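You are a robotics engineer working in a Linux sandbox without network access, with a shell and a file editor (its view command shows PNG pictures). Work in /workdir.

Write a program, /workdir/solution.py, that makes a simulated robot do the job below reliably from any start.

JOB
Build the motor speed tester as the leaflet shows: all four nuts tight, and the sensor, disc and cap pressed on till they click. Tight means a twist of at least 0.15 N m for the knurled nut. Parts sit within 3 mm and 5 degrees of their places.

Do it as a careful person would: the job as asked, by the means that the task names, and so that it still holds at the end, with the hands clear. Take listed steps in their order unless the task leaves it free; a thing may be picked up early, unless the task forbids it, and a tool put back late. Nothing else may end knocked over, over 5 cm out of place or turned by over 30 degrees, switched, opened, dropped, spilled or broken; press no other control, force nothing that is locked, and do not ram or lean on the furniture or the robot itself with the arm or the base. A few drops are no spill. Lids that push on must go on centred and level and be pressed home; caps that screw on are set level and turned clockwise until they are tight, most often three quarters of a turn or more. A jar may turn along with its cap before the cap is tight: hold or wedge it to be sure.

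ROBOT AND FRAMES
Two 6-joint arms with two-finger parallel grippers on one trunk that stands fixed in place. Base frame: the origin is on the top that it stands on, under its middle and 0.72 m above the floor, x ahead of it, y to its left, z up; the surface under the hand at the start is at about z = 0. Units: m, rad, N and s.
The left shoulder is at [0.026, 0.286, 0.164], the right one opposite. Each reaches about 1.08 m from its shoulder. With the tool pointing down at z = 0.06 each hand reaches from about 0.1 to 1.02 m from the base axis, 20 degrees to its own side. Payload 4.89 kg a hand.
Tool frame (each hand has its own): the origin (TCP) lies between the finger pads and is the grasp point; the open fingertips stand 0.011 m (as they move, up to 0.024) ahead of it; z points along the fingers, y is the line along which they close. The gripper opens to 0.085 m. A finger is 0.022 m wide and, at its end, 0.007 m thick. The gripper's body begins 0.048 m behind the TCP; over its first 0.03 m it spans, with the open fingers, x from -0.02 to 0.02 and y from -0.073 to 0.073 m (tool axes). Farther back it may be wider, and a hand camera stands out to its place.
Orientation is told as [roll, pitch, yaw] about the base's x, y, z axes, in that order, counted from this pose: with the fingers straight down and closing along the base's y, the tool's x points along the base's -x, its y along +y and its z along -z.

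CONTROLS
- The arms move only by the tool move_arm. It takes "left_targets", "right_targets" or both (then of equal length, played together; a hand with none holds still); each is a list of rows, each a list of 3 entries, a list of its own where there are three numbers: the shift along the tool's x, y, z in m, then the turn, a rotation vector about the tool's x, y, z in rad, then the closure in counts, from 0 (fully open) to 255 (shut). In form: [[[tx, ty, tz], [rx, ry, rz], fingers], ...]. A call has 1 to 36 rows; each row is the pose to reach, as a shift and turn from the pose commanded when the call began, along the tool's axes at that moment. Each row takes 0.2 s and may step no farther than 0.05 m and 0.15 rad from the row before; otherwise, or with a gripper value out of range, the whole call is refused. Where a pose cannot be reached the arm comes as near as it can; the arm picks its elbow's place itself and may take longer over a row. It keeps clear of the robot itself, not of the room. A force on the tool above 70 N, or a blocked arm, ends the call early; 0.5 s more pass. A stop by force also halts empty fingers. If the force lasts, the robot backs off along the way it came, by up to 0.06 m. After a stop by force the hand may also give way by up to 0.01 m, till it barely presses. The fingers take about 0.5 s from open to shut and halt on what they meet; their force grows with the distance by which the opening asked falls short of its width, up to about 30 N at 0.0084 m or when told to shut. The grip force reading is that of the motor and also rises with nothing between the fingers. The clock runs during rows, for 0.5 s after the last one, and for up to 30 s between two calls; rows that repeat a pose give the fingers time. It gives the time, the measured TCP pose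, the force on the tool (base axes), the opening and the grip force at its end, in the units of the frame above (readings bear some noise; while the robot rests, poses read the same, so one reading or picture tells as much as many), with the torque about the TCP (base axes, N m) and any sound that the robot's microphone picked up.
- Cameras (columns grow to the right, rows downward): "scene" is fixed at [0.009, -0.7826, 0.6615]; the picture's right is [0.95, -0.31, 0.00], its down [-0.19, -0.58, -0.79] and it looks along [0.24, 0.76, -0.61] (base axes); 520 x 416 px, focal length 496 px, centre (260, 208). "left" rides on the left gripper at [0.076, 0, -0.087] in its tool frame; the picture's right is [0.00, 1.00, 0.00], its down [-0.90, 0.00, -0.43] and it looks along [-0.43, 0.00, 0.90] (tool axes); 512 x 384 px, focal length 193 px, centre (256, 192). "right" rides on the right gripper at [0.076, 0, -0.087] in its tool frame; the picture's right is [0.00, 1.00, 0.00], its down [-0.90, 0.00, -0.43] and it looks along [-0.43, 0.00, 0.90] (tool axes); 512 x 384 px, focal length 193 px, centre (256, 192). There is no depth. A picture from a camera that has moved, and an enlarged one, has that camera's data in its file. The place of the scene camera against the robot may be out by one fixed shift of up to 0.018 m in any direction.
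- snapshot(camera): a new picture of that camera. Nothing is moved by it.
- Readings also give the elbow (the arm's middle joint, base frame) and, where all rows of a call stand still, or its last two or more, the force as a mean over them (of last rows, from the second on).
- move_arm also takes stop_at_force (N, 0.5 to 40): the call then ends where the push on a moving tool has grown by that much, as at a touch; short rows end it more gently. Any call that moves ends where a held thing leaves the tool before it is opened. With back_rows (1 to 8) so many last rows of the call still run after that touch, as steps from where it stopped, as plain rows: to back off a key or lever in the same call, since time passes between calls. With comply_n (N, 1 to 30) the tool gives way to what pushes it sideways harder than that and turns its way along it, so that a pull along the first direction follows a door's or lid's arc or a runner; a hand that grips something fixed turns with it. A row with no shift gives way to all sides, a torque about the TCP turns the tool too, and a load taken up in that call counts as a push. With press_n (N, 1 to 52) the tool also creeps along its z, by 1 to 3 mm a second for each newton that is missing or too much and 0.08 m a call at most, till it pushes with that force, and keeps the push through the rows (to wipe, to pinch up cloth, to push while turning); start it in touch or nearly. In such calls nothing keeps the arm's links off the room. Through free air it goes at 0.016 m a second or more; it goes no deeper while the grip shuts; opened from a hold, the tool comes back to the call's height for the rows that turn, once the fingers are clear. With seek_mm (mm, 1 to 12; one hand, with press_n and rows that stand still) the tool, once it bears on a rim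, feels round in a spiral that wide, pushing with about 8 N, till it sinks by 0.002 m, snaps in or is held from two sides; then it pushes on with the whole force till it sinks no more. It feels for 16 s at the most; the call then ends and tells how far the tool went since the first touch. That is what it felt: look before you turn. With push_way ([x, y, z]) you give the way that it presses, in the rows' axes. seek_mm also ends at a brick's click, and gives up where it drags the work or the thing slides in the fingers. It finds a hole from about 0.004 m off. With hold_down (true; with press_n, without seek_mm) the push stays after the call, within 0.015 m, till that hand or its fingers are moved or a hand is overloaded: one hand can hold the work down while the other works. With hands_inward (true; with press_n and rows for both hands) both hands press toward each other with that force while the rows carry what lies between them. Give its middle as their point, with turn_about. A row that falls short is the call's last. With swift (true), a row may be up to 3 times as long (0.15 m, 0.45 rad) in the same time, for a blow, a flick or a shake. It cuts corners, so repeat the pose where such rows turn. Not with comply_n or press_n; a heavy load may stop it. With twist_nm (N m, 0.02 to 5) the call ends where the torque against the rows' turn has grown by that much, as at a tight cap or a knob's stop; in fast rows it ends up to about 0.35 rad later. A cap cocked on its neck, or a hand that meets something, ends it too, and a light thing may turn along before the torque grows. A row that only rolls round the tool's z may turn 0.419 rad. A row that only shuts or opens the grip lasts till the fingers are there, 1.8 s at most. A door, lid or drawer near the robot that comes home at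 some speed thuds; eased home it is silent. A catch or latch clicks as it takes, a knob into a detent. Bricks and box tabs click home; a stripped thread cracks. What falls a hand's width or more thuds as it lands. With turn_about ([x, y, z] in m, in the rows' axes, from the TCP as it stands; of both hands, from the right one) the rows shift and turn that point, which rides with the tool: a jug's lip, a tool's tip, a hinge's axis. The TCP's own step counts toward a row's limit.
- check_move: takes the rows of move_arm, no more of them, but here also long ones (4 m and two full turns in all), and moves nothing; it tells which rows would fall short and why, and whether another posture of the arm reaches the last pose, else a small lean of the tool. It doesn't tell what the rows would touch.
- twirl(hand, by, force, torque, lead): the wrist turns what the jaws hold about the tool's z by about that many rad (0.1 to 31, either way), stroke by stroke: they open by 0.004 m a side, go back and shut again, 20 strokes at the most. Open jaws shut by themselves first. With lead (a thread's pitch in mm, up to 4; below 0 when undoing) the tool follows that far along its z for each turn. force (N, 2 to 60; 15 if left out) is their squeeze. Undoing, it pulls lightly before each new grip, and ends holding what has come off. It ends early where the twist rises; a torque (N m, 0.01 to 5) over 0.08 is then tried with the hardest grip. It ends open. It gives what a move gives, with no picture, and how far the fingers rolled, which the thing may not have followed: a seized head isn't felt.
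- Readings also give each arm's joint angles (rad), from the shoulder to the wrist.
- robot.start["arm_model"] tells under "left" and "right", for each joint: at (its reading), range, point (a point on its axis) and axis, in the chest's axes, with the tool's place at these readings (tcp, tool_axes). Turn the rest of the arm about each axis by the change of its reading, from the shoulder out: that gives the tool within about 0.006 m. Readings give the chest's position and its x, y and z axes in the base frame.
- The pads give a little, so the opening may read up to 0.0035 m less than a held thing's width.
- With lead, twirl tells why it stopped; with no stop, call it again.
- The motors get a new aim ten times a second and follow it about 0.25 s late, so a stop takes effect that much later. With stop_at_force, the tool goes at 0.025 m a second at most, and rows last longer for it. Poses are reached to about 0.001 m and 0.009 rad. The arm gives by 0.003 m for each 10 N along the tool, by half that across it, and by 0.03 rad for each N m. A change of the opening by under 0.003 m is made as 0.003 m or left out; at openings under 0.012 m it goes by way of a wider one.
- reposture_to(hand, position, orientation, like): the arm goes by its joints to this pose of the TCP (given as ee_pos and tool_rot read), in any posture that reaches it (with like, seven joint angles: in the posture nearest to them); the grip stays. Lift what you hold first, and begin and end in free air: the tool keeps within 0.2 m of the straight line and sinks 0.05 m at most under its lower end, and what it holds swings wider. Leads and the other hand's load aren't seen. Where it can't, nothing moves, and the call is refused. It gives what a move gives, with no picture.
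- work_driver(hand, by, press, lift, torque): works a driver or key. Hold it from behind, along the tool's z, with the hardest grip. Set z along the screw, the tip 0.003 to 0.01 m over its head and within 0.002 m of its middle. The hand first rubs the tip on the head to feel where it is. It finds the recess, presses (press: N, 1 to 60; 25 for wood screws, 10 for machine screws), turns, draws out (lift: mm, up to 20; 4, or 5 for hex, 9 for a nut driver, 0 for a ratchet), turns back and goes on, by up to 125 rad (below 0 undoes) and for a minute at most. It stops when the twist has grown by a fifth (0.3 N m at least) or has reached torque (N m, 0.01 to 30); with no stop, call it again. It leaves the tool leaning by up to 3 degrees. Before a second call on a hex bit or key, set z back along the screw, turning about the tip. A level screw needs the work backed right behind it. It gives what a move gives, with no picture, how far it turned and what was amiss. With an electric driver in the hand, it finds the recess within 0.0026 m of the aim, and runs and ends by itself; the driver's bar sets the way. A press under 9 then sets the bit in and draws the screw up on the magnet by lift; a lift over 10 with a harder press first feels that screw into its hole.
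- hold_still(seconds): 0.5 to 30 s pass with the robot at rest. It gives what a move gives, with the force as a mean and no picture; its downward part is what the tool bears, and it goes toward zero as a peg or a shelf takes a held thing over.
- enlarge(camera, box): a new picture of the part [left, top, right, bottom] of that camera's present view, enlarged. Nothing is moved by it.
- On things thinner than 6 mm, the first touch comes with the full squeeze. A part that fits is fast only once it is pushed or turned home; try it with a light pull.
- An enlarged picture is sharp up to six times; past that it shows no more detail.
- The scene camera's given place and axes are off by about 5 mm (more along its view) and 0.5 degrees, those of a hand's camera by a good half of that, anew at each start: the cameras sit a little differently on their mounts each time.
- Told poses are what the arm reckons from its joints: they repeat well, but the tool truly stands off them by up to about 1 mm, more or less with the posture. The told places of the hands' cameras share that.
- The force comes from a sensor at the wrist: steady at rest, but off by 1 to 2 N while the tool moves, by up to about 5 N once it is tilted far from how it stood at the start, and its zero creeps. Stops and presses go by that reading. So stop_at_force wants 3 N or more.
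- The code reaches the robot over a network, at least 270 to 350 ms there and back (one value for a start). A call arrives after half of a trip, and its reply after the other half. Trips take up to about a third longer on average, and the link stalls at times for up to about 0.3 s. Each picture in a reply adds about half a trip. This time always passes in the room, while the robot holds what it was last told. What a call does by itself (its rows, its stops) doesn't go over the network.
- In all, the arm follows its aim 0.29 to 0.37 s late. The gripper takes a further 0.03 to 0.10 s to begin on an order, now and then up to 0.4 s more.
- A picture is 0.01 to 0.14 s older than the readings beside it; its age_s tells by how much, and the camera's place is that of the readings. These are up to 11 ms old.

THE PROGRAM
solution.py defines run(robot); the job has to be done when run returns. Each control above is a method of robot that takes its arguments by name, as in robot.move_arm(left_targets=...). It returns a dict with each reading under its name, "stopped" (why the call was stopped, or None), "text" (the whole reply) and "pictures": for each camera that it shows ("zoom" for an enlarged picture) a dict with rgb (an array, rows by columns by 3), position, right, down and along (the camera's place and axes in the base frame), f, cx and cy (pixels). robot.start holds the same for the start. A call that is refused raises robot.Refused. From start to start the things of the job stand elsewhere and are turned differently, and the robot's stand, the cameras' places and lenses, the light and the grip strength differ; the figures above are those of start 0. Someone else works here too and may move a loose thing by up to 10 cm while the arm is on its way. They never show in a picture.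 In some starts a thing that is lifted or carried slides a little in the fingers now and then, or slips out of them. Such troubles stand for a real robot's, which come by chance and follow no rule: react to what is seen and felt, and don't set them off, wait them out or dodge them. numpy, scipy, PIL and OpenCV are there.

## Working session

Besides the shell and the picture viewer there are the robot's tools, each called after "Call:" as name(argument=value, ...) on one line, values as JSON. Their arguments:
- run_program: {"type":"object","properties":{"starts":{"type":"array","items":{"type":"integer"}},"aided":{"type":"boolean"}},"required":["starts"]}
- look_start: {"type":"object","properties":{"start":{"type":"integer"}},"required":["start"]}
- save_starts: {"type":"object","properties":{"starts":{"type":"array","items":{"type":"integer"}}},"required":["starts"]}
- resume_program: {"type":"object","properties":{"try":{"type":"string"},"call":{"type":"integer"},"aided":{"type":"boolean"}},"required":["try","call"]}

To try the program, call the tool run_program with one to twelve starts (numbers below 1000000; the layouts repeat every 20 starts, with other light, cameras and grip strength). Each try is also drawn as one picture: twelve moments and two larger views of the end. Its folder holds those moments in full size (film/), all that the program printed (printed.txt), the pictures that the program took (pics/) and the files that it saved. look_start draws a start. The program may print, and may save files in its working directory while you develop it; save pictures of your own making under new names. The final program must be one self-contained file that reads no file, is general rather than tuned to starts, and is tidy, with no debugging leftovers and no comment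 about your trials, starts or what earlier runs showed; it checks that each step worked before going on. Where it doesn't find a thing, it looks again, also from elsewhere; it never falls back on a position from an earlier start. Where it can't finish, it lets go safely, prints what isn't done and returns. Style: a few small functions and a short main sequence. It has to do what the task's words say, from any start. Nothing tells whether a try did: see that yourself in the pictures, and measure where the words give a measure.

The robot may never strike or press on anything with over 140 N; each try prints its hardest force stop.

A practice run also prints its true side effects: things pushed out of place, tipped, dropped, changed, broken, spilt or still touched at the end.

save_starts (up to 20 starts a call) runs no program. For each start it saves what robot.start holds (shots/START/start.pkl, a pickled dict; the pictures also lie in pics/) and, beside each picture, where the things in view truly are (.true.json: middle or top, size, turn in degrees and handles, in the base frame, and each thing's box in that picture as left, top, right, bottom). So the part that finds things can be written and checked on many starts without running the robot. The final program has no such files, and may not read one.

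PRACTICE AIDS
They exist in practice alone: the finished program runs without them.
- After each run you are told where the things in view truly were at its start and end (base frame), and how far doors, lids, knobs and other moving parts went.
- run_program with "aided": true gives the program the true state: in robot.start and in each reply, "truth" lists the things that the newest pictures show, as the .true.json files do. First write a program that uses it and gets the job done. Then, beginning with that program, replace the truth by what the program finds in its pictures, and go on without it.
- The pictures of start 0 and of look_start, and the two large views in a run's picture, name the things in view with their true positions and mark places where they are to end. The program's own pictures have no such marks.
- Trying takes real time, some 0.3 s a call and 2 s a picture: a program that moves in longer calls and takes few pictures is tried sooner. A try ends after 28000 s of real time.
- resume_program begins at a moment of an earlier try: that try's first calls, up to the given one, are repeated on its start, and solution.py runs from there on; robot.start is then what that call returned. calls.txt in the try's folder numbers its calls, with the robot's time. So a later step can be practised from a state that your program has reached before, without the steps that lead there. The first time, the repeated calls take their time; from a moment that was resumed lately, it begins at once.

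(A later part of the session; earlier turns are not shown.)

```bash
cd /workdir && cat src/e_bench.py
```

```text
# ---------------------------------------------------------------- the bench

CAMERA = pose(-0.076, 0, 0.087)
TURNS = np.arange(24) * PI / 12
SAFE_Z = 0.145
STATIONS = (0.24, -0.29), (0.44, -0.29), (0.44, 0), (0.24, 0), (0.44, 0.29), (0.24, 0.29)
PARTS = {BOARD: 1, PLATE: 1, NUT: 4, MOTOR: 1, SENSOR: 1, DISC: 1, CAP: 1}
SMALL = NUT, SENSOR, CAP
CONVINCING = {POST: (0.7, PLAIN), MOTOR: (SEEN, SEEN)}  # in one picture and in two close ones


class Bench:
    """The working arm, its camera, and all that is known to stand on the table."""

    def __init__(self, robot):
        self.robot, self.mount = robot, np.zeros(6)
        self.middle = find_mat(View(robot.start["pictures"]["scene"], np.zeros(6)))
        sides = ("left", "right") if self.middle > 0 else ("right", "left")
        self.arm, self.idle = (Arm(robot, side) for side in sides)
        self.lens = View(robot.start["pictures"][self.arm.side], self.mount)
        self.lens.told = inv(self.arm.hand) @ self.lens.told
        self.scenery, self.loose, self.tester, self.held = [], [], [], None
        self.hazards, self.failed, self.survey, self.view, self.rounds = [], [], None, None, 0
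        self.marks, self.changes, self.source = 1.0, [], None

    def things(self, but=None):
        return [thing for thing in self.scenery + self.loose + self.tester if thing is not but]

    def deck(self):
        """The part that tells best where the tester stands."""
        return [thing for thing in self.tester if thing.shape in (BASE, PLATE)][-1]

    def load(self, H):
        """What the hand holds, with the hand at H."""
        return [replace(self.held, pose=H @ self.held.pose)] if self.held else []

    def fingers(self, H):
        return Thing(gripper(round(1000 * max(self.arm.opening, self.arm.read("opening")))), H)

    def clearance(self, H):
        return gap([self.fingers(H)] + self.load(H), self.things())

    def allows(self, H):
        """Whether the arm, with its load, can take this pose."""
        return (self.arm.reaches(H) and gap(self.load(H), self.arm.body(H)) > 0.02
                and self.arm.stays_clear(H, self.things())
                and self.arm.swings_clear(H, self.loose + self.tester + self.hazards))

    def go(self, H):
        """Travel to H, high and wide enough for the hand and its load to clear everything."""
        hang, ways = max([0.025] + [-part.lowest() for part in self.load(pose())]), []
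        for top, wide in product(np.arange(SAFE_Z, 0.3, 0.025) + hang, (0, 0.3, 0.42)):
            up, level, down = self.arm.way(H, top, wide)
            room = np.array([self.clearance(P) for P in level])
            if np.all(room > np.minimum(0, np.maximum.accumulate(room) - 0.003)):  # it may leave a tight spot
                ways.append((sum(room < 0.015) + sum(not self.allows(P) for P in level), up + level + down))
                if not ways[-1][0]:
                    break
        if not ways:
            raise OutOfReach("there is no clear way for the hand")
        self.arm.travel(min(ways, key=lambda way: way[0])[1])

    def look(self, thing=None, margin=0.012):
        """A picture from the hand; enlarged on the thing, if one is given."""
        arm = self.arm
        if thing is None:
            picture = self.robot.snapshot(camera=arm.side)["pictures"][arm.side]
        else:
            points = moved(inv(arm.hand) @ thing.pose, thing.shape.edges)
            at, size = self.lens.pixels(points), np.array(self.lens.clear.shape[::-1])
            pad = margin * self.lens.focal / self.lens.depth(points).mean()
            half = np.clip(np.ptp(at, axis=0) / 2 + pad, size / 12, size / 2)
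            middle = np.clip((at.min(0) + at.max(0)) / 2, half, size - half)
            box = [int(side) for side in np.r_[middle - half, middle + half]]
            picture = self.robot.enlarge(camera=arm.side, box=box)["pictures"]["zoom"]
        hand = Thing(gripper(max(0, round(1000 * arm.read("opening")) - 2)), arm.hand)
        return View(picture, self.mount, [hand] + arm.body(arm.drawn_in(arm.hand)))

    def shade(self, thing, H):
        """How much of the place round a thing the fitted plate hides from the camera of a hand at H."""
        points = moved(pose(*moved(thing.pose, [0, 0, thing.shape.height])), rim(oblong(0.014, 0.014), 0))
        return sum(part.hides(points, (H @ CAMERA)[:3, 3]).mean()
                   for part in self.tester if part.shape is PLATE and thing not in self.tester)

    def viewpoint(self, thing, roll=0.0, rise=0.0, aside=0.0):
        """A free pose of the hand, with about that roll, whose camera looks down on the thing."""
        top = moved(thing.pose, [0, 0, thing.shape.height])
        height = rise + max(0.26 - top[2], 0.14, 2 * thing.shape.radius)
        options = []
        for yaw, lean, up in product(TURNS, (0, 0.2, 0.4, 0.6), (0, 0.1)):
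            H = pose(*top, yaw, lean) @ pose(-0.1 * height, aside, height + up) @ inv(CAMERA)
            if self.arm.posture(H):
                turn = abs(self.arm.posture(H)[1] - roll)
                options.append((4 * lean + 30 * up + turn + 12 * self.shade(thing, H), H))
        for _, H in sorted(options, key=lambda option: option[0]):
            if self.allows(H) and self.clearance(H) > 0.02:
                return H
        raise OutOfReach(f"there is no place from which to look at the {thing.shape.name}")

    def spot(self, thing, spread=None, margin=0.012):
        """The thing where a new picture from here shows it, or None."""
        self.view = self.look(thing, margin)
        seen = measure(thing, [self.view], spread, self.things(but=thing) + self.load(self.arm.hand))
        if seen.score > SEEN and (not seen.shape.smooth or self.view.shows_colour(seen)):
            return seen

    def inspect(self, thing, spread=None):
        """The thing where it is seen from close above, if need be from two sides, or None."""
        for roll, aside in (0, 0), (1.6, 0.04):
            self.go(self.viewpoint(thing, roll, aside=aside))
            if seen := self.spot(thing, spread, 0.03 if thing.shape.radius < 0.04 else 0.012):
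                return seen

    def place_tester(self, deck):
        """Move the whole tester along with its deck."""
        shift = deck.pose @ inv(self.deck().pose)
        if abs(yaw_of(shift)) > PI / 2:
            shift = deck.pose @ pose(yaw=PI) @ inv(self.deck().pose)
        for thing in self.tester:
            thing.pose = shift @ thing.pose

    def follow_tester(self):
        deck = self.spot(self.deck(), (0.004, 0.004, 0, 0, 0, 0.03))
        if not deck:
            raise Failed("the tester is not where it was")
        self.place_tester(deck)

    def calibrate_on(self, thing):
        views = []
        for stance in (0, 0.1, 0), (-1.6, 0, 0), (0, 0, 0.07), (0, 0, -0.07), (1.6, 0, 0):
            self.go(self.viewpoint(thing, *stance))
            views.append(self.look(thing, 0.02))
        calibrate(thing, views)

    def look_round(self):
        """Picture the table from the robot's middle outward, as far as the shoulder swings clear."""
        views, shift = [], 0.03 * np.sin(np.array([2, 1]) * self.rounds)
        self.rounds += 1
        for x, y in STATIONS + shift:
            hands = [pose(x - back, self.middle - self.arm.sign * y, 0.38, 0, 0.18) @ inv(CAMERA)
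                     for back in (0, 0.04, 0.08)]
            for H in [H for H in hands if self.allows(H) and self.clearance(H) > 0.015][:1]:
                self.go(H)
                views.append(self.look())
                views[-1].mask(views[-1].cover + self.load(H))
                near = Survey(views, self.arm.shoulder[1], 0.206, (0.246, 0.4))
                self.hazards = [thing for shape, least in ((BASE, 0.42), (MOTOR, 0.5))
                                for thing in near.candidates(shape, 1) if thing.score > least]
        if not self.scenery:
            leaflets = find_leaflets(views, self.middle)
            wall = Thing(WALL, pose(np.median([leaflet.pose[0, 3] for leaflet in leaflets] or [0.45])))
            self.scenery = [wall, Thing(TRUNK, pose())] + self.idle.body(self.idle.hand) + leaflets
        for view in views:
            view.mask(self.scenery[2:])
        return views

    def find_base(self, views):
        for guess in Survey(views, self.middle).candidates(BASE, 4):
            if base := self.inspect(guess, (0.01, 0.01, 0.008, 0, 0, 0.06)):
                self.tester = [Thing(BASE, pose(*base.pose[:2, 3], 0, yaw_of(base.pose)))]
                return self.calibrate_on(self.deck())
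        raise Failed("the base is not to be seen")

    def find_tester(self, views):
        """Look for the tester where it stood and then nearby. A part lying on it may hide it."""
        deck, before = self.deck(), replace(self.deck())
        guesses = Survey(views, self.middle).candidates(deck.shape, 2, [deck.pose[2, 3].round(3)])
        for guess in [before] + [guess for guess in guesses if apart(guess.pose, deck.pose) < 0.15]:
            self.place_tester(guess)
            seen = self.inspect(deck, (0.01, 0.01, 0, 0, 0, 0.06))
            if seen and (guess is before or seen.score > SURE):
                return self.place_tester(seen)
        self.place_tester(before)

    def take_stock(self):
        """Look round, find the tester, and list the parts that lie loose and the places that changed."""
        hand, views = self.arm.hand, self.look_round()
        posts = [part for part in self.loose if part.shape is POST and part.pose[2, 3] < 0.004]
        self.loose = []
        (self.find_tester if self.tester else self.find_base)(views)
        for view in views:
            view.mask(self.tester)
        self.survey, self.hazards = Survey(views, self.middle), []
        self.changes = sorted(self.survey.changes(self.marks), key=partial(apart, hand))
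        self.marks = np.minimum(self.marks, self.survey.marks())
        taken = [thing.shape.upright for thing in self.tester + self.load(pose())]
        for shape, count in PARTS.items():
            self.loose += self.survey.candidates(shape, count - taken.count(shape))
        if taken.count(POST) < 4:
            self.loose += posts + [Thing(POST, self.loose[0].pose @ pose(x / 1000, y / 1000, 0.008))
                                   for x, y in PEGS]

    def picture(self, thing, aside=0.0):
        self.go(self.viewpoint(thing, aside=aside))
        self.view = self.look(thing, 0.02)
        return self.view

    def recognise(self, shape, place):
        """Such a part, standing or fallen, where close pictures show one about this place; or None."""
        view = self.picture(Thing(PATCH, pose(*place[:3, 3])))
        on_plate = self.deck().shape is PLATE and apart(place, self.deck().pose) < 0.15
        floors = (0.0, 0.012, 0.112) if on_plate else (0.0, 0.012)
        guesses = Survey([view], place[1, 3], place[0, 3], (0.07, 0.07)).guesses(shape, floors)
        least, enough = CONVINCING.get(shape, (0.5, 0.6))
        rough = [fit for fit in self.possible(likeliest(guesses, [view], self.tester)) if fit.score > least]
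        while rough:
            first = max(rough, key=lambda fit: fit.score - 5 * apart(fit.pose, place))
            here = [fit for fit in rough if apart(fit.pose, first.pose) < 0.02]
            rough = [fit for fit in rough if fit not in here]
            views = [self.picture(here[0], aside) for aside in (0.04, -0.04)]
            guesses = variants(here[0]) if shape in SMALL else here[:5]
            for fit in self.possible(likeliest(guesses, views, self.tester))[:1]:
                if fit.score > enough and (shape not in SMALL or any(view.stands_out(fit) for view in views)):
                    return self.enlist(fit)

    def possible(self, fits):
        """Those fits whose middle lies outside the tester."""
        return [fit for fit in fits if all(
            part.shape.distance(moved(inv(part.pose) @ fit.pose, fit.shape.skin.mean(0))) > 0.002
            for part in self.tester)]

    def find(self, part):
        """A part that is believed to lie loose, as it is seen from close by; None if it is not there."""
        self.loose = [thing for thing in self.loose if thing is not part]
        with suppress(OutOfReach):
            seen, shape = self.inspect(part), part.shape.upright
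            if seen and (seen.score > PLAIN or len(shape.kinds) == 1):
                return self.enlist(seen)
            return self.recognise(shape, part.pose)

    def enlist(self, part):
        """List a part that the last picture shows, turned and the way up that its key tells."""
        shape = part.shape.upright
        if part.pose[2, 3] < 0.003 and tilt_of(part.pose) < 0.06:
            part.pose = pose(*part.pose[:2, 3], 0, yaw_of(part.pose))
        if shape in OVERTURNED and part.shape in (shape, OVERTURNED[shape]):
            over = replace(part, shape=OVERTURNED[shape])
            part.shape = over.shape if self.view.mottled(over) else shape
        elif part.shape in (PLATE, MOTOR, DISC):
            poses, merits = key_merits(part, [self.view])
            part.pose = poses[merits.argmax()]
        self.loose = [part] + [thing for thing in self.loose if thing.shape.upright is not shape
                               or shape in (POST, NUT) and apart(thing.pose, part.pose) > 0.012]
        return part

    def strays(self, shape):
        """The parts of this shape that lie where the table has changed, on the tester or under its plate."""
        deck = self.deck()
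        places = [deck.pose @ pose(x, 0, 0.015) for x in (-0.05, 0.05)]
        if deck.shape is PLATE:
            places += [deck.pose @ pose(0, y, -0.085) for y in (-0.012, 0.012)]
        for place in self.changes + places:
            with suppress(OutOfReach):
                yield self.recognise(shape, place)

    def find_all(self, shape, fell):
        """The loose parts of this shape, one by one. After a fall, the places that changed come first."""
        def others():
            yield from (self.find(guess) for guess in self.survey.candidates(shape, 3) if guess.score > 0.3)

        known = (self.find(part) for part in list(self.loose) if part.shape.upright is shape)
        strays = self.strays(shape)
        return filter(None, chain(strays, known, others()) if fell else chain(known, others(), strays))
```

```bash
cd /workdir && cat src/f_hold.py
```

```text
# ---------------------------------------------------------------- taking hold and putting down

@dataclass
class Grip:
    """The hand's pose in a part's own axes, the width between the pads and the opening before."""
    pose: np.ndarray
    width: float
    opening: float


HOLDS = {  # where the fingertips meet, and the widths at even turns round the part
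    BASE: ((-0.08, 0, 0.045), [0.006] * 2),
    POST: ((0, 0, 0.064), [0.015] * 4),
    PLATE: ((0, 0, 0.001), [0.058] * 2),
    NUT: ((0, 0, 0.004), [0.022] * 24),
    MOTOR: ((0, -0.001, 0.089), [0.008, 0.010] * 2),
    SENSOR: ((0, 0, 0.009), [0.028, 0.022] * 2),
    DISC: ((0, 0, 0.0055), [0.025] * 24),
    CAP: ((0, 0, 0.003), [0.026] * 24),
    POST_DOWN: ((0, 0, 0.003), [0.015] * 2),
    MOTOR_DOWN: ((-0.06, 0, 0.009), [0.034] * 2),
    NUT_LEANING: ((0, 0, 0.004), [0.022] * 2),
    NUT_DOWN: ((0.001, 0, 0.0045), [0.022, 0.014] * 2),
    NUT_OVER: ((0, 0, 0.003), [0.022] * 24),
    CAP_DOWN: ((0.001, 0, 0.006), [0.026, 0.019] * 2),
    CAP_OVER: ((0, 0, 0.003), [0.026] * 24),
    SENSOR_LEANING: ((0, 0, 0.005), [0.028] * 2),
    SENSOR_DOWN: ((0, 0, 0.005), [0.028] * 2),
    SENSOR_STEEP: ((0, 0, 0.009), [0.022] * 2),
    SENSOR_ON_END: ((0, 0, 0.008), [0.022] * 2),
    SENSOR_OVER: ((0, 0, 0.003), [0.028, 0.022] * 2),
}
LEANS = 0, 0.25, -0.25, 0.45, -0.45, 0.65, -0.65, 0.85, -0.85, 1.05, -1.05, 1.25, -1.25
SHIFTS = {POST_DOWN: (0.017, -0.017, 0.034, -0.034), MOTOR_DOWN: (0.015, 0.03, -0.012)}


def grips(shape, lean=0.0):
    """The ways to hold a part. A leaning hand takes it with the lower corner of its pads."""
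    tips, widths = HOLDS[shape]
    for (k, width), room in product(enumerate(widths), (0.014, 0.008)):
        corner = raised(pose(*tips, 2 * PI * k / len(widths), lean), 0.002 * abs(lean))
        yield Grip(corner @ pose(-0.007 * np.sign(lean), 0, tip_length(width)), width, width + room)


def shifted_grips(shape):
    """Upright grips beside the middle, for a part that lies close to something else."""
    if shape in SHIFTS:
        return [replace(grip, pose=pose(x) @ grip.pose) for grip in grips(shape) for x in SHIFTS[shape]]
    return [replace(grip, pose=grip.pose @ pose(x)) for grip in grips(shape) for x in (0.007, -0.007)]


def tipping_grips(shape):
    """The grips of a hand that leans toward a fallen part's top, and will set it down leaning back."""
    half = (tilt_of(shape.lie) - tilt_of(shape.tipped.lie)) / 2
    return [grip for lean in (half + 0.15, half + 0.05) for grip in grips(shape, lean)
            if not shape.period or abs(wrap(yaw_of(grip.pose), shape.period)) < 0.1]


def strain(bench, H, opening, but=None):
    """How awkward a pose of the hand is; infinite where it can't be taken."""
    if not all(bench.allows(H @ pose(z=back)) for back in (0, 0.06, 0.12)):
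        return np.inf
    hands = [Thing(gripper(round(1000 * opening)), H @ pose(z=back)) for back in (0, 0.04, 0.08)]
    room = gap(hands, bench.things(but))
    if room < 0.001 or hands[0].lowest() < -0.002:
        return np.inf
    return 0.01 / room + 0.1 * bench.arm.posture(H)[1] ** 2


def clutter(view, H, opening):
    """How much there is to be seen where the fingers would come down."""
    ys = opening / 2 + np.arange(0.001, 0.017, 0.001)
    spots = np.array(list(product(np.arange(-0.013, 0.014, 0.001), np.r_[-ys, ys], [-0.02])))
    return np.linalg.norm(lookup(view.field, view.pixels(moved(H, spots))[None]), axis=2).mean()


def ranked_grips(bench, part, *choices):
    """The grips that can take the part where it lies and have not failed there, choice by choice."""
    def cost(grip):
        H = part.pose @ grip.pose
        for failed in bench.failed:
            miss = abs(step_to(H, failed.pose))
            if grip.opening == failed.opening and miss[:3].max() < 0.004 and miss[3:].max() < 0.1:
                return np.inf
        return (strain(bench, H, grip.opening, part) + 8 * clutter(bench.view, H, grip.opening)
                + 0.006 / (grip.opening - grip.width) + 12 * bench.shade(part, H @ pose(z=0.045)))

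    for choice in choices:
        options = sorted(((cost(grip), grip) for grip in choice), key=lambda pair: pair[0])
        yield from (grip for price, grip in options if price < np.inf)


def grasp(bench, part, grip):
    """Close the fingers on a part, after a last look at it."""
    arm = bench.arm
    arm.opening = grip.opening
    bench.failed.append(replace(grip, pose=part.pose @ grip.pose))
    bench.go(part.pose @ grip.pose @ pose(z=0.12))
    arm.straight(part.pose @ grip.pose @ pose(z=0.045))
    seen = bench.spot(part, (0.003, 0.003, 0, 0, 0, part.shape.play[5] / 4))
    if not seen:
        raise Failed(f"the {part.shape.name} is no longer there")
    H = seen.pose @ grip.pose
    arm.straight(H @ pose(z=0.035))
    if not arm.straight(H, stop_at_force=6) and step_to(H, arm.hand)[2] > 0.003:
        raise Failed("something is in the fingers' way")
    arm.set_fingers(0)
    if abs(arm.read("opening") - grip.width) > 0.003:
        raise Failed(f"the fingers did not close on the {part.shape.name}")
    bench.failed.pop()
    x, _, z = step_to(arm.hand, H)[:3]
    return Thing(part.shape, pose(x, 0, z) @ inv(grip.pose), pivot=grip.pose)


def pick(bench, part, grip):
    """Take hold of a part, lift it gently off whatever it stands on, and draw back."""
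    arm = bench.arm
    bench.held, bench.source = grasp(bench, part, grip), part
    bench.loose.remove(part)
    H, up = arm.aim, raised(arm.aim, 0.025)
    if gap([bench.fingers(up)], bench.tester) < 0.002:
        up = H @ pose(z=0.05)
    if not arm.straight(up, stop_at_force=15):
        bench.failed.append(replace(grip, pose=part.pose @ grip.pose))
        arm.straight(H, stop_at_force=10)
        let_go(bench)
        raise Failed(f"the {part.shape.name} does not come up")
    if not arm.straight(up @ pose(z=0.06)):
        raise Failed(f"the {part.shape.name} did not come along")


def measure_held(bench):
    """See how the part sits in the fingers, and whether it has slid along them."""
    hand = bench.arm.hand
    part = bench.load(hand)[0]
    views, shape = [bench.look(part, 0.016)], part.shape
    narrow = shape in (POST, SENSOR)  # between the pads, their size does not tell their depth
    spread = np.array([0.004, 0.0025, 0.008, 0, 0.05 * (shape.radius > 0.04), min(0.02, shape.period)])
    seen = measure(part, views, spread * [1, 1, not narrow, 1, 1, 1])
    if seen.score < SURE or narrow and step_to(part.pose @ part.pivot, seen.pose @ part.pivot)[0] < -0.0022:
        spread[0] *= 0.025 if narrow else 1
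        slides = np.arange(0.004, shape.height - HOLDS[shape][0][2], 0.008)
        fits = [measure(replace(part, pose=raised(part.pose, -slide)), views, spread) for slide in slides]
        seen = max(fits + [seen] * (not narrow), key=lambda fit: fit.score)
    if seen.score < SEEN:
        raise Failed(f"the {shape.name} does not sit well in the fingers")
    bench.held.pose = inv(hand) @ seen.pose


def let_go(bench):
    """Open the fingers a little and draw back."""
    arm, bench.held = bench.arm, None
    arm.set_fingers(arm.read("opening") + 0.008)
    arm.straight(arm.aim @ pose(z=0.06 * (1 + tilt_of(arm.aim))), stop_at_force=20)


def free_poses(bench, shape, near):
    """Poses within easy reach in which a part would stand clear of all that shows, the nearest first."""
    places = np.array(list(product(np.arange(0.15, 0.56, 0.015), bench.middle + np.arange(-0.4, 0.4, 0.015))))
    places = places[np.linalg.norm(places - bench.arm.shoulder[:2], axis=1) > 0.28 + shape.radius / 2]
    footprint = shape.skin[np.unique((shape.skin[:, :2] / 0.008).round(), axis=0, return_index=True)[1]]
    rooms = np.array([bench.survey.room(places[:, None] + moved(pose(yaw=yaw), footprint)[:, :2]).min(1)
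                      for yaw in TURNS[::2]]).T.clip(0, 0.035)
    for k in np.argsort(np.linalg.norm(places - near[:2, 3], axis=1) - 20 * rooms.max(1)):
        if rooms[k].max() > 0.008:
            yield [pose(*places[k], 0, yaw) for yaw in TURNS[::2][rooms[k] > 0.8 * rooms[k].max()]]


def landings(bench, keep_free):
    """Poses of the hand that set the held part on a free place, where it can be taken or tipped up again."""
    arm, shape = bench.arm, bench.held.shape
    onward = list(grips(shape) if shape is shape.upright else tipping_grips(shape))[::4]
    for poses in free_poses(bench, shape, arm.aim):
        poses = [P for P in poses if gap([Thing(shape, P)], [*bench.things(), *keep_free]) > 0.025]
        hands = [P @ inv(bench.held.pose) for P in poses]
        hands = [raised(H, max(0, -bench.fingers(H).lowest())) for H in hands]
        strains = [strain(bench, H, arm.read("opening") + 0.008) for H in hands]
        for k in np.argsort(strains):
            later = (strain(bench, poses[k] @ grip.pose, grip.opening) < 1.2 for grip in onward)
            if strains[k] < np.inf and any(later):
                yield hands[k]
    if bench.source.shape is shape and not keep_free:
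        yield bench.source.pose @ inv(bench.held.pose)


def put_down(bench, keep_free=()):
    """Set the held part down on a free place, else where it came from."""
    arm, shape = bench.arm, bench.held.shape
    H = next(landings(bench, keep_free), None)
    if H is None:
        raise Failed(f"there is no room to put the {shape.name} down")
    bench.go(raised(H, 0.045))
    arm.straight(raised(H, -0.005), stop_at_force=4)
    if arm.hand[2, 3] - H[2, 3] > 0.03:
        bench.scenery += bench.load(H)
        raise Failed(f"something lies under the {shape.name}")
    foot = bench.load(arm.hand)[0].pose
    let_go(bench)
    bench.loose.insert(0, Thing(shape, pose(*foot[:2, 3], 0, yaw_of(foot))))
    return bench.loose[0]


def move_aside(bench, part, keep_free=()):
    """Take a part from an awkward place, with the hand leaning as far as it must, to an easy one."""
    upright, *leaning = (grips(part.shape, lean) for lean in LEANS)
    shifted = shifted_grips(part.shape)
    high = [replace(grip, pose=raised(grip.pose, 0.0065)) for grip in chain(grips(part.shape), shifted)]
    for grip in ranked_grips(bench, part, upright, shifted, *leaning, high):
        pick(bench, part, grip)
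        return put_down(bench, keep_free)


def tip_up(bench, part):
    """Turn a fallen part back toward upright, by a quarter turn at the most."""
    shape = part.shape
    for grip in ranked_grips(bench, part, tipping_grips(shape)) if shape is not shape.upright else []:
        pick(bench, part, grip)
        tipped = pose(yaw=yaw_of(grip.pose)) @ shape.lie @ inv(shape.tipped.lie)
        bench.held = Thing(shape.tipped, bench.held.pose @ tipped)
        return put_down(bench)


# ---------------------------------------------------------------- making room to work

def stud_reach(bench, base, studs=STUDS):
    """How far the nearest of these studs is from the arm's own axis, with the base at this pose."""
    return np.hypot(*(moved(base, rim(studs, 0) / 1000) - bench.arm.shoulder)[:, :2].T).min()


def swing(bench, base, way):
    """Poses of the base as it turns about its far end, until its near end is in easy reach."""
    path = [base.pose]
    while stud_reach(bench, path[-1], STUDS[:2]) < 0.262 and len(path) < 45:
        path.append(path[-1] @ pose(0.08, yaw=0.045 * way) @ pose(-0.08))
    return path


def stud_grips(bench, base, path):
    """The low grips on a near stud that the hand can keep all along this path."""
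    fixed = [thing for thing in bench.things(but=base) if thing.shape.height > 0.04]
    for lean, side in product(LEANS[3:], (0.025, -0.025)):
        for grip in grips(BASE, lean):
            grip.pose = pose(y=side) @ grip.pose
            hands = [Thing(gripper(20), P @ grip.pose) for P in path[::-3]]
            if (strain(bench, base.pose @ grip.pose, grip.opening) < np.inf
                    and all(bench.arm.reaches(hand.pose) for hand in hands) and gap(hands, fixed) > 0.005):
                yield grip


def draw_out(bench, base):
    """Swing the base's near end out to where the hand can stand upright over it."""
    base.pose = min((base.pose, base.pose @ pose(yaw=PI)), key=lambda P: stud_reach(bench, P, STUDS[:2]))
    plans = []
    for path in swing(bench, base, 1), swing(bench, base, -1):
        swept = [Thing(BASE, P) for P in path[:0:-3]]
        in_way = [thing for thing in bench.things(but=base) if gap(swept, [thing]) < 0.012]
        grip = next(stud_grips(bench, base, path), None)
        if grip and all(thing.shape in (NUT, MOTOR, SENSOR, DISC, CAP) for thing in in_way):
            plans.append((len(path) + 8 * len(in_way), path, swept, in_way, grip))
    if not plans:
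        raise Failed("there is no room to draw the base out")
    _, path, swept, in_way, grip = min(plans, key=lambda plan: plan[0])
    bench.robot.note("DRAG", base, len(path), Thing(BASE, path[-1]), Thing(BASE, grip.pose), *in_way)
    for part in filter(None, map(bench.find, in_way)):
        if not move_aside(bench, part, swept):
            raise Failed(f"the {part.shape.name} is in the base's way")
    hold = grasp(bench, base, grip)
    bench.arm.follow([bench.arm.aim @ hold.pose @ inv(path[0]) @ P @ inv(hold.pose) for P in path])
    end = bench.arm.hand @ hold.pose
    base.pose = pose(*end[:2, 3], 0, yaw_of(end))
    let_go(bench)


def make_room(bench):
    """Clear the sweep of the arm's shoulder, and bring the base within easy reach."""
    outmost = pose(0.24, bench.middle - bench.arm.sign * 0.35, 0.3)
    for _ in range(4):
        motors = [part for part in bench.loose if part.shape is MOTOR]
        if not bench.arm.swings_clear(outmost, motors):
            if motor := bench.find(motors[0]):
                move_aside(bench, motor)
        elif len(bench.tester) == 1 and stud_reach(bench, bench.deck().pose) < 0.245:
            draw_out(bench, bench.deck())
        else:
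            return
        bench.take_stock()
    raise Failed("there is no room for the arm to work")


def gather(bench):
    """Bring parts out from beside the arm's foot, before the tester bars the way there."""
    near = [part for part in bench.loose if apart(part.pose, pose(*bench.arm.shoulder)) < 0.17]
    for part in filter(None, map(bench.find, near)):
        move_aside(bench, part)
```

```bash
cd /workdir && cat src/g_build.py
```

```text
# ---------------------------------------------------------------- building

@dataclass(eq=False)
class Step:
    """A part, the part that takes it, its seat there, and how deep it goes in.

    Proud is how far above its seat it may stop, before it is screwed or pressed home, without being caught.
    """
    shape: Shape
    host: Shape
    seat: np.ndarray
    ways_round: int
    depth: float
    proud: float


POST_STEPS = [Step(POST, BASE, pose(x / 1000, y / 1000, 0.014), 4, 0.106, 0.003) for x, y in STUDS]
STEPS = (POST_STEPS + [Step(PLATE, BASE, pose(z=0.104), 2, 0.016, 0)]
         + [Step(NUT, BASE, pose(x / 1000, y / 1000, 0.112), 24, 0.008, 0.0065) for x, y in STUDS]
         + [Step(MOTOR, PLATE, pose(z=-0.061), 1, 0.076, 0.0025),
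            Step(SENSOR, PLATE, pose(-0.039, 0, 0.001), 2, 0.007, 0.004),
            Step(DISC, MOTOR, pose(z=0.086), 1, 0.032, 0.0045),
            Step(CAP, DISC, pose(z=0.018), 24, 0.014, 0.0045)])
ATTEMPTS = 7


def seats(bench, step):
    """The poses in which the step's part may end."""
    host = next(thing for thing in bench.tester if thing.shape is step.host)
    return [host.pose @ step.seat @ pose(yaw=2 * PI * k / step.ways_round) for k in range(step.ways_round)]


def nearest_seat(bench, step, P):
    return min(seats(bench, step), key=lambda seat: abs(yaw_of(inv(seat) @ P)))


def height(bench, step):
    """How far the held part is above its seat."""
    return (bench.load(bench.arm.hand)[0].pose - seats(bench, step)[0])[2, 3]


def easiest_seat(bench, step, hand, width):
    """The seat that is easiest to serve with the hand so placed on the part, or None."""
    options = [(strain(bench, seat @ hand, width + 0.008), seat) for seat in seats(bench, step)]
    cost, seat = min(options, key=lambda option: option[0])
    return seat if cost < np.inf else None


def fetch(bench, step, again):
    """Take up the step's part in such a way that it can go on its seat; if need be, stand it up first."""
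    for part in bench.find_all(step.shape, fell=again):
        for _ in range(8):
            if part.shape is step.shape:
                leans = LEANS[:5] if step.shape is PLATE else [0]
                for grip in ranked_grips(bench, part, *(grips(part.shape, lean) for lean in leans)):
                    if easiest_seat(bench, step, grip.pose, grip.width) is not None:
                        return pick(bench, part, grip)
            placed = tip_up(bench, part) or move_aside(bench, part)
            part = placed and bench.find(placed)
            if not part:
                break
    raise Failed(f"no {step.shape.name} is to be seen within reach")


def line_up(bench, step):
    """Bring the held part just over its seat, going by fresh pictures of both."""
    def over_seat(height):
        return raised(nearest_seat(bench, step, seat) @ inv(bench.held.pose), step.depth + height)

    seat = easiest_seat(bench, step, inv(bench.held.pose), bench.arm.read("opening"))
    if seat is None:
        raise Failed(f"the {step.shape.name} can't be brought to its seat")
    H = over_seat(0.03)
    if step.shape.radius > 0.04:
        H = max((H @ pose(y=aside) for aside in (0.085, -0.085)),
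                key=lambda P: bench.allows(P) * bench.clearance(P))
    bench.go(H)
    bench.follow_tester()
    measure_held(bench)
    if apart(H, over_seat(0)) > 0.01:
        bench.arm.straight(over_seat(0.03))
    bench.arm.straight(over_seat(0.005))


def square_up(bench, step):
    """Turn the held part square to its seat, at the height where it is."""
    P = bench.load(bench.arm.hand)[0].pose
    seat = nearest_seat(bench, step, P)
    if abs(yaw_of(inv(seat) @ P)) > 0.025 and step.ways_round < 24:
        bench.arm.straight(raised(seat, height(bench, step)) @ inv(bench.held.pose))


def lower(bench, step):
    """Lower the part on to its seat, feeling for the hole wherever it catches."""
    arm = bench.arm
    for leeway in 0, 0.0015, 0.0015, 0.0015:
        arm.straight(raised(arm.aim, -height(bench, step) - 0.004), stop_at_force=8)
        before = height(bench, step)
        bench.robot.note("LEFT", step.shape.name, (1000 * step_to(nearest_seat(bench, step, bench.load(arm.hand)[0].pose), bench.load(arm.hand)[0].pose)).round(1))
        if before < step.proud + leeway:
            return
        arm.press(15, seek_mm=4 if before > step.depth - 0.004 else 2)
        bench.robot.note("SOUGHT", step.shape.name, (1000 * step_to(nearest_seat(bench, step, bench.load(arm.hand)[0].pose), bench.load(arm.hand)[0].pose)).round(1))
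        if before - height(bench, step) < 0.001:
            measure_held(bench)
            square_up(bench, step)
    raise Failed(f"the {step.shape.name} does not go in")


def tighten(bench, step):
    """Run the nut down its stud until it is both down and tight."""
    arm = bench.arm
    for _ in range(6):
        arm.hear(bench.robot.twirl(hand=arm.side, by=31, torque=0.25, lead=1.0))
        bench.robot.note("TWIRLED", height(bench, step) * 1000, arm.reply["stopped"])
        reason = arm.reply["stopped"] or ""
        if "twist" in reason and height(bench, step) < 0.0025:
            return
        if "nothing" in reason:
            raise Failed("the nut fell off its stud")
        z = arm.aim[2, 3] + max(0, 0.001 - height(bench, step))
        arm.straight(pose(*seats(bench, step)[0][:2, 3], z, yaw_of(arm.aim)))
    raise Failed("the nut does not come tight")


def click_home(bench, step):
    """Press the held part on until it clicks. The disc has play on its shaft until then."""
    arm = bench.arm
    if step.shape is DISC:
        measure_held(bench)
        square_up(bench, step)
    for force in 35, 50:
        arm.press(force)
        bench.robot.note("PRESSED", step.shape.name, height(bench, step) * 1000, arm.sounds)
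        if re.search("snap|click", " ".join(arm.sounds)):
            return
    raise Failed(f"the {step.shape.name} did not click")


def look_at_seat(bench, step):
    """The step's part as it is seen on its seat, or None. The tester may have been shifted meanwhile."""
    shape, seat = step.shape, seats(bench, step)[0]
    reach = max(0.004, 0.1 * shape.radius)
    spread = reach, reach, 0.008 * (shape is not NUT), 0, 0, shape.play[5]
    bench.tester.append(Thing(shape, seat))
    try:
        part = bench.inspect(bench.tester[-1], spread)
        if not part or part.score < SURE and not (shape is NUT and bench.view.shows_colour(part)):
            return None
        x, y, *_, turn = step_to(seat, part.pose)
        if shape is not PLATE:
            bench.follow_tester()
        elif np.hypot(x, y) + 0.08 * abs(turn) > 0.0015:  # more than its play on the studs
            bench.place_tester(Thing(PLATE, seat @ pose(x, y, 0, turn)))
        return part
    finally:
        bench.tester.pop()


def take_at_seat(bench, step):
    """Take hold of the part again if it is on its seat already, and turn it square."""
    part = look_at_seat(bench, step)
    for grip in ranked_grips(bench, part, grips(step.shape)) if part else []:
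        bench.held = grasp(bench, part, grip)
        square_up(bench, step)
        return True
    return False


def confirm(bench, step, foot):
    """See that the part, let go of at this pose, sits in its place; then count it to the tester."""
    part = look_at_seat(bench, step)
    if not part:
        raise Failed(f"the {step.shape.name} is not on its seat")
    seat = nearest_seat(bench, step, foot)
    miss = step_to(seat, part.pose)
    askew = wrap(miss[5], step.shape.period) if step.shape.period else 0
    bench.robot.note("CONFIRM", step.shape.name, (miss[:3] * 1000).round(1), np.degrees(askew).round(1))
    leeway = 0.055 if step.shape is POST else 0.08  # a post can be taken again and turned
    if np.hypot(*miss[:2]) > 0.0027 or miss[2] > 0.003 or abs(askew) > leeway:
        raise Failed(f"the {step.shape.name} does not sit true")
    bench.tester.append(Thing(step.shape, seat @ pose(*miss[:2], 0, askew)))
    bench.arm.sounds.clear()


def turned_posts(bench):
    """The steps whose posts no longer stand square, before the plate covers them."""
    bench.go(bench.viewpoint(bench.deck()))
    bench.follow_tester()
    for step in POST_STEPS:
        seat = seats(bench, step)[0]
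        post = min(bench.tester, key=lambda thing: apart(thing.pose, seat))
        seen = bench.spot(post, (0.003, 0.003, 0, 0, 0, 0.7))
        if not seen or abs(wrap(yaw_of(inv(seat) @ seen.pose), PI / 2)) > 0.07:
            bench.tester.remove(post)
            return [step]
    return []


def fit(bench, step, again):
    """Take the step's part, set it on its seat, make it fast, and see that it sits there."""
    if bench.held or not (again and take_at_seat(bench, step)):
        if not bench.held:
            fetch(bench, step, again)
        line_up(bench, step)
        bench.arm.sounds.clear()
    lower(bench, step)
    foot = bench.load(bench.arm.hand)[0].pose
    if step.shape is NUT:
        tighten(bench, step)
    if step.shape in (SENSOR, DISC, CAP):
        click_home(bench, step)
    let_go(bench)
    confirm(bench, step, foot)


def back_off(bench):
    """Draw the hand back, letting go of whatever does not come along."""
    arm = bench.arm
    with suppress(Failed):
        lifted = bench.held and arm.straight(raised(arm.aim, 0.04), stop_at_force=12)
        if lifted and arm.read("opening") > 0.003:
            return
    let_go(bench)


def get_ready(bench, step, mishaps):
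    """Know how things stand. After a mishap, draw back and look round anew."""
    if mishaps:
        back_off(bench)
    if mishaps or not bench.survey:
        bench.idle.stand_aside()
        bench.take_stock()
    held = bench.held
    if held and (mishaps % 2 == 0 or held.shape is not step.shape or tilt_of(held.pose) > 0.1):
        put_down(bench)
    if not bench.held:
        make_room(bench)


def withdraw(bench):
    """Put down what the hand still holds, and lift the hand clear."""
    with suppress(Failed, bench.robot.Refused):
        back_off(bench)
        if bench.held:
            put_down(bench)
        bench.arm.straight(raised(bench.arm.aim, max(0, 0.28 - bench.arm.aim[2, 3])))


def run(robot):
    bench, todo, begun, mishaps = Bench(robot), list(STEPS), [], 0
    while todo and mishaps < ATTEMPTS and len(begun) < 3 * len(STEPS):
        try:
            get_ready(bench, todo[0], mishaps)
            if not begun and not bench.held:
                gather(bench)
            if todo[0].shape is PLATE and not bench.held:
                todo[:0] = turned_posts(bench)
            begun.append(todo[0])
            fit(bench, todo[0], again=begun.count(todo[0]) > 1)
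            todo, mishaps = todo[1:], 0
        except (Failed, robot.Refused) as trouble:
            print(f"While at the {todo[0].shape.name}: {trouble}.")
            mishaps += 1
    withdraw(bench)
    print("Not fitted: " + ", ".join(step.shape.name for step in todo) if todo else "The tester is built.")
```

```bash
cd /workdir && cat src/c_vision.py
```

```text
# ---------------------------------------------------------------- pictures

SEEN, SURE, PLAIN = 0.45, 0.65, 0.85  # shares of an outline that a picture has to show
MOUNT_SPREAD = np.array([0.003, 0.003, 0.006, 0.005, 0.005, 0.005])


class View:
    """A picture and its camera. The mount is the camera's error, shared by all its pictures."""

    def __init__(self, picture, mount, cover=()):
        self.told = np.eye(4)
        self.told[:3] = np.transpose([picture[k] for k in ("right", "down", "along", "position")])
        self.mount, self.focal, self.middle = mount, picture["f"], (picture["cx"], picture["cy"])
        self.cover = cover
        self.colour = cv2.GaussianBlur(np.float32(picture["rgb"]), (0, 0), 0.8)
        tone = np.log(self.colour + 20)
        self.tone = 2 * tone - tone.mean(2, keepdims=True)
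        self.field = edge_field(self.tone)
        self.clear = np.pad(np.ones(np.subtract(tone.shape[:2], 6), np.float32), 3)

    def silhouette(self, things):
        covered = np.zeros(self.clear.shape, np.uint8)
        for points in [moved(thing.pose, block) for thing in things for block in thing.shape.blocks]:
            if self.depth(points).min() > 0.005:
                cv2.fillConvexPoly(covered, cv2.convexHull(np.int32(self.pixels(points))), 1)
        return covered

    def mask(self, things):
        """Leave the part of the picture that these things cover out of account."""
        self.clear *= 1 - self.silhouette(things)

    @property
    def camera(self):
        return self.told @ nudge(self.mount)

    def depth(self, points):
        return moved(inv(self.camera), points)[..., 2]

    def pixels(self, points):
        seen = moved(inv(self.camera), points)
        return seen[..., :2] / np.maximum(seen[..., 2:], 1e-3) * self.focal + self.middle

    def normals(self, points, ways):
        """Where edges lie in the picture, and the directions across them."""
        at = self.pixels(points)
        along = self.pixels(points + 1e-4 * ways) - at
        return at, along[..., ::-1] * [1, -1] / (np.linalg.norm(along, axis=-1, keepdims=True) + 1e-9)

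    def visible(self, thing, others=()):
        points, eye = moved(thing.pose, thing.shape.edges), self.camera[:3, 3]
        seen = lookup(self.clear, self.pixels(points)[None])[0] > 0.99
        for other in (*self.cover, *others):
            seen &= ~other.hides(points, eye)
        return seen & ~thing.hides(points + thing.shape.smooth * (points - eye), eye)

    def shows_colour(self, thing):
        """Whether the thing has its tint here."""
        hue, z = thing.shape.tint
        spots = self.pixels(moved(thing.pose, [rim(ring(radius), z) for radius in (0.005, 0.007, 0.009)]))
        return tinted(lookup(self.colour, spots), hue).mean(1).max() > 0.45

    def stands_out(self, thing):
        """Whether the thing's tint fills its silhouette, and ends there."""
        inside, tint = self.silhouette([thing]), tinted(self.colour, thing.shape.tint[0])
        border = cv2.dilate(inside, np.ones((31, 31))) - inside
        return cv2.mean(tint, inside)[0] - cv2.mean(tint, border)[0] > 0.45

    def mottled(self, thing):
        """Whether the picture is uneven along the thing's key."""
        tones = lookup(self.tone, self.pixels(moved(thing.pose, thing.shape.key[0]))[None]).mean(2)
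        return abs(tones - np.roll(tones, 3)).mean() > 0.075


def lookup(image, pixels, way=cv2.INTER_LINEAR):
    return cv2.remap(image, np.float32(np.clip(pixels - 0.5, -9, 9999)), None, way)


def edge_field(tone):
    """Each pixel's edge as a vector at twice its normal's angle, of length 0 to 1."""
    gx, gy = cv2.Sobel(tone, -1, 1, 0) / 8, cv2.Sobel(tone, -1, 0, 1) / 8
    field = np.dstack([(gx * gx - gy * gy).sum(2), 2 * (gx * gy).sum(2)])
    return field / (np.linalg.norm(field, axis=2, keepdims=True) + 0.0025)


def doubled(normals):
    x, y = normals[..., 0], normals[..., 1]
    return np.stack([x * x - y * y, 2 * x * y], -1)


def tinted(colour, hue):
    """How well colours match a strong hue (in degrees), from 0 to 1. Glare may be any hue."""
    hsv = cv2.cvtColor(np.float32(colour) / 255, cv2.COLOR_RGB2HSV)
    match = (np.clip(2 - abs(wrap(hsv[..., 0] - hue, 360)) / 16, 0, 1)
             * np.clip(hsv[..., 1] * 6 - 1.5, 0, 1))
    return np.maximum(match, 0.4 * (colour[..., 1] > 0.9 * np.percentile(colour[..., 1], 99.9)))


# ---------------------------------------------------------------- finding things on the table

CELL = 0.002


def peaks(heights, count, spacing):
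    """The highest cells of a map, no two of them nearer than the spacing."""
    left = heights.copy()
    for _ in range(count):
        row, column = np.unravel_index(left.argmax(), left.shape)
        cv2.circle(left, (column, row), int(spacing / CELL), -1, -1)
        yield row, column


class Survey:
    """Pictures of the table, laid out flat at any height and searched for outlines."""

    def __init__(self, views, y, x=0.33, reach=(0.37, 0.6)):
        self.views, self.layers = views, {}
        self.grid = np.dstack(np.meshgrid(*[np.arange(-half, half, CELL) for half in reach])) + [x, y]

    def flatten(self, z, picture_of, sharpness):
        """A mean of what the views show at height z, in which steep views weigh more; and where any does."""
        points = np.dstack([self.grid, np.full(self.grid.shape[:2], z)])
        layer, total = 0, 0
        for view in self.views:
            at = view.pixels(points)
            steep = (view.camera[2, 3] - z) / np.linalg.norm(points - view.camera[:3, 3], axis=2)
            weight = np.float32(cv2.erode(lookup(view.clear, at), np.ones((5, 5))) * steep ** sharpness)
            layer, total = layer + np.atleast_3d(picture_of(view, at)) * weight[..., None], total + weight
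        return layer / (total[..., None] + 1e-6), total > 0.01

    def edges(self, z):
        if z not in self.layers:
            self.layers[z] = self.flatten(z, lambda view, at: edge_field(lookup(view.tone, at)), 8)
        return self.layers[z]

    def tint(self, hue, z):
        def blots(view, at):
            return cv2.dilate(cv2.blur(tinted(lookup(view.colour, at), hue), (3, 3)), np.ones((9, 9)))

        return self.flatten(z, blots, 2)[0][..., 0]

    def match(self, shape, z, yaw):
        """How well the shape's outline fits at each place, turned so and standing at height z."""
        points = moved(pose(z=z, yaw=yaw), shape.edges)
        across = doubled(moved(pose(yaw=yaw + PI / 2), shape.ways))
        margin = int(shape.radius / CELL) + 2
        rows, columns = self.grid.shape[:2]
        total = np.zeros((rows, columns), np.float32)
        levels = (points[:, 2] / CELL).round() * CELL
        for level in np.unique(levels):
            field = np.pad(self.edges(level)[0].transpose(2, 0, 1), [(0, 0)] + [(margin, margin)] * 2)
            chosen = levels == level
            cells = np.int32((points[chosen, :2] / CELL).round()) + margin
            for (i, j), weights in zip(cells, across[chosen] / len(points)):
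                for plane, weight in zip(field, weights):
                    total = cv2.scaleAdd(plane[j:j + rows, i:i + columns], weight, total)
        return total

    def candidates(self, shape, count, heights=None):
        """The likeliest places of a shape, best first."""
        if count < 1:
            return []
        heights = heights or ((0.0, 0.012) if shape is PLATE else (0.0,))
        turns = max(1, int(shape.period * shape.radius / 0.004))
        trials = list(product(heights, np.arange(turns) * shape.period / turns))
        best, index = np.full(self.grid.shape[:2], -1, np.float32), 0
        for k, trial in enumerate(trials):
            score = self.match(shape, *trial)
            best, index = np.maximum(best, score), np.where(score > best, k, index)
        if shape.tint:
            best *= np.minimum(1, 0.25 + self.tint(*shape.tint))
        best *= np.clip(2 - abs(self.grid[..., 1] - self.grid[..., 1].mean()) / 0.32, 0.7, 1)
        return [Thing(shape, pose(*self.grid[at], *trials[index[at]]), best[at])
                for at in peaks(best, count, max(0.012, 0.6 * shape.radius))]

    def guesses(self, shape, heights):
        """The likeliest poses of a part that may stand or lie in any way."""
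        return [guess for kind, z in product(shape.kinds, heights)
                for guess in self.candidates(kind, 2, [z]) if guess.score > 0.25]

    def marks(self):
        """How much shows at or next to each place of the table, from 0 to 1; 1 where it is out of sight."""
        edges, seen = self.edges(0.0)
        return cv2.dilate(np.where(seen, np.linalg.norm(edges, axis=2), 1), np.ones((3, 3)))

    def changes(self, marks):
        """The places where something shows that is not among these earlier marks."""
        fresh = cv2.GaussianBlur(np.linalg.norm(self.edges(0.0)[0], axis=2) * (1 - marks), (0, 0), 4)
        fresh *= np.all(abs(self.grid - self.grid.mean((0, 1))) < (0.27, 0.43), axis=2)
        return [pose(*self.grid[at]) for at in peaks(fresh, 8, 0.06) if fresh[at] > 0.25]

    def room(self, points):
        """How far each of these points lies from anything on the table that is more than a line."""
        edges, seen = self.edges(0.0)
        taken = np.uint8(np.linalg.norm(cv2.blur(edges, (2, 2)), axis=2) > 0.4)
        for operation, size in (cv2.MORPH_CLOSE, 9), (cv2.MORPH_OPEN, 7):
            taken = cv2.morphologyEx(taken, operation, np.ones((size, size)))
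        room = CELL * cv2.distanceTransform(np.uint8(seen & (taken == 0)), cv2.DIST_L2, 3)
        return lookup(room, (points[..., :2] - self.grid[0, 0]) / CELL + 0.5)


# ---------------------------------------------------------------- measuring things

def rate(poses, points, ways, view, blur):
    """For each pose, the sum of the edges met by an outline, and how many of its points show."""
    field = cv2.GaussianBlur(view.field, (0, 0), blur)
    turns = poses[:, :3, :3].transpose(0, 2, 1)
    at, across = view.normals(points @ turns + poses[:, None, :3, 3], ways @ turns)
    clear = lookup(view.clear, at)
    return ((lookup(field, at) * doubled(across)).sum(2) * clear).sum(1), clear.sum(1)


def search(thing, views, spread, others=()):
    """Move a thing to the best of many poses round it; spread bounds each of the six ways."""
    dice = np.random.default_rng(0)
    best = thing.pose
    for scale in 1.0, 0.4, 0.15:
        steps = dice.uniform(-scale, scale, (1500, 6)) * spread
        poses = np.tile(np.eye(4), (len(steps), 1, 1))
        poses[:, :3, :3], poses[:, :3, 3] = Rotation.from_rotvec(steps[:, 3:]).as_matrix(), steps[:, :3]
        poses, total = best @ thing.pivot @ poses @ inv(thing.pivot), 0
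        for view in views:
            seen = view.visible(thing, others)
            if seen.any():
                blur = 0.7 + 0.1 * scale * max(spread[:3]) * view.focal / view.depth(best[:3, 3])
                total = total + rate(poses, thing.shape.edges[seen], thing.shape.ways[seen], view, blur)[0]
        best = poses[np.argmax(total)]
    thing.pose = best


def nearest_edges(view, points, ways, reach):
    """The picture's edge next to each point: its place, its normal and whether there is one."""
    at, across = view.normals(points, ways)
    offsets = np.arange(-reach - 1.25, reach + 1.3, 0.25)
    colours = lookup(view.colour, at[:, None] + offsets[:, None] * across[:, None], cv2.INTER_CUBIC)
    change = colours[:, 8:] - colours[:, :-8]
    slope = np.linalg.norm(2 * change - change.mean(2, keepdims=True), axis=2)
    slope /= colours.mean((1, 2))[:, None] + 20
    before, here, after, offsets = slope[:, :-2], slope[:, 1:-1], slope[:, 2:], offsets[5:-5]
    merit = ((here >= before) & (here > after)) * here * np.exp(-(offsets / reach) ** 2)
    pick = np.arange(len(at)), merit.argmax(1)
    shift = offsets[pick[1]] + 0.125 * (after - before)[pick] / (2 * here - before - after + 1e-9)[pick]
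    return at + np.clip(shift, -reach, reach)[:, None] * across, across, merit[pick] > 0.05


def solve(misfit, values, prior, sigma):
    """One round of least squares that heeds the prior and pays little heed to stray edges."""
    free = np.flatnonzero(sigma)
    misses, ways = misfit(values), np.eye(len(values))[free]
    slopes = np.transpose([(misfit(values + 1e-5 * way) - misses) / 1e-5 for way in ways])
    stiffness, step = np.take(sigma, free) ** -2.0, np.zeros(len(free))
    for _ in range(12):
        weighed = slopes.T / (0.1 + (misses + slopes @ step) ** 2)
        step = -np.linalg.solve(weighed @ slopes + np.diag(stiffness),
                                weighed @ misses + stiffness * (values - prior)[free])
    return values + step @ ways


def snap(thing, views, spread, others):
    """Fit a thing to the edges in the pictures, and score it by the share of its outline found."""
    start, step = thing.pose @ thing.pivot, np.zeros(6)

    def misfit(step):
        thing.pose = start @ nudge(step) @ inv(thing.pivot)
        return np.concatenate([((view.pixels(moved(thing.pose, points)) - at) * across).sum(1) / reach
                               for view, points, at, across, reach in pairs] + [[]])

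    for leeway in np.geomspace(0.0015, 0.0003, 7):
        pairs, shown = [], 0
        for view in views:
            seen = view.visible(thing, others)
            if seen.any():
                points, ways = thing.shape.edges[seen], thing.shape.ways[seen] @ thing.pose[:3, :3].T
                reach = 1 + leeway * view.focal / view.depth(moved(thing.pose, points.mean(0)))
                at, across, found = nearest_edges(view, moved(thing.pose, points), ways, reach)
                pairs.append((view, points[found], at[found], across[found], reach))
                shown += seen.sum()
        step = solve(misfit, step, 0, spread)
        misses = misfit(step)
    thing.score = (abs(misses) < 0.5).sum() / max(shown, 0.25 * len(thing.shape.edges))


def measure(thing, views, spread=None, others=()):
    """A copy of the thing, where the pictures show it."""
    thing, spread = replace(thing), thing.shape.play if spread is None else spread
    search(thing, views, spread, others)
    snap(thing, views, spread, others)
    return thing


def likeliest(guesses, views, others):
    """Those guesses that the pictures bear out, at whatever height, the best first."""
    fits = []
    for guess in guesses:
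        rise = 0.006 * (len(views) > 1 or guess.pose[2, 3] > 0)
        fit = measure(guess, views, np.maximum(guess.shape.play, [0, 0, rise, 0, 0, 0]), others)
        coloured = not fit.shape.tint or any(view.shows_colour(fit) for view in views)
        if fit.score > SEEN and fit.pose[2, 3] > -0.005 and coloured:
            fits.append(fit)
    return sorted(fits, key=lambda fit: -fit.score)


def variants(part):
    """A small part in all the ways in which it might stand or lie at its place."""
    return [Thing(kind, part.pose @ pose(yaw=turn)) for kind in part.shape.upright.kinds
            for turn in np.arange(0, kind.period + 0.01, 0.5)]


def calibrate(thing, views):
    """Fit the camera's mount, and the thing's place, so that all pictures of the thing agree."""
    mount, start, edges = views[0].mount, thing.pose, thing.shape.edges
    copies = [measure(thing, [view], (0.01, 0.01, 0.012, 0.01, 0.01, 0.06)) for view in views]
    best = max(copy.score for copy in copies)
    wanted = [(view, view.pixels(moved(copy.pose, edges)))
              for view, copy in zip(views, copies) if copy.score > 0.6 * best]

    def misfit(values):
        mount[:], thing.pose = values[:6], start @ nudge(values[6:])
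        return np.concatenate([(view.pixels(moved(thing.pose, edges)) - at).ravel() / view.focal * 100
                               for view, at in wanted])

    values = np.r_[mount, np.zeros(6)]
    for _ in range(4):
        values = solve(misfit, values, 0, np.r_[MOUNT_SPREAD, 0.02, 0.02, 0, 0, 0, 0.2])
    misfit(values)


def key_merits(thing, views):
    """The turns of a thing that its outline leaves open, and how well its key fits in each."""
    turns = np.arange(0, 2 * PI - 0.01, thing.shape.period)
    poses = np.array([thing.pose @ pose(yaw=turn) for turn in turns])
    merits = sum(rate(poses, *thing.shape.key, view, 0.0002 * view.focal / view.depth(poses[0, :3, 3]))[0]
                 for view in views)
    return poses, merits / len(thing.shape.key[0])


def find_mat(view):
    """The y of the middle of the blue mat."""
    x, y = np.meshgrid(np.arange(0.05, 0.7, 0.01), np.arange(-1.2, 1.2, 0.01), indexing="ij")
    points = np.dstack([x, y, 0 * x])
    red, green, blue = lookup(view.colour, view.pixels(points)).transpose(2, 0, 1)
    blueness = (blue - np.maximum(red, 0.7 * green)) / (blue + red + 10)
    mat = (blueness > 0.72 * np.percentile(blueness, 97)) & (blue < 200)
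    cover = np.convolve(mat.sum(0), np.ones(54), "same")
    return y[0, cover >= 0.97 * cover.max()].mean()


def find_leaflets(views, middle):
    """The leaflets that stand behind and beside the mat."""
    places = np.array(list(product(np.arange(0.35, 0.65, 0.005), middle + np.arange(-0.8, 0.8, 0.01))))
    poses = np.tile(np.eye(4), (len(places), 1, 1))
    poses[:, :2, 3] = places
    met, shown = np.sum([rate(poses, LEAFLET.edges[::3], LEAFLET.ways[::3], view, 1.5)
                         for view in views], axis=0)
    merit, found = met / (shown + 10), []
    while merit.max() > 0:
        best = merit.argmax()
        merit[abs(places[:, 1] - places[best, 1]) < 0.45] = 0
        found.append(measure(Thing(LEAFLET, poses[best]), views, (0.02, 0.03, 0, 0, 0, 0.07)))
    return found
```

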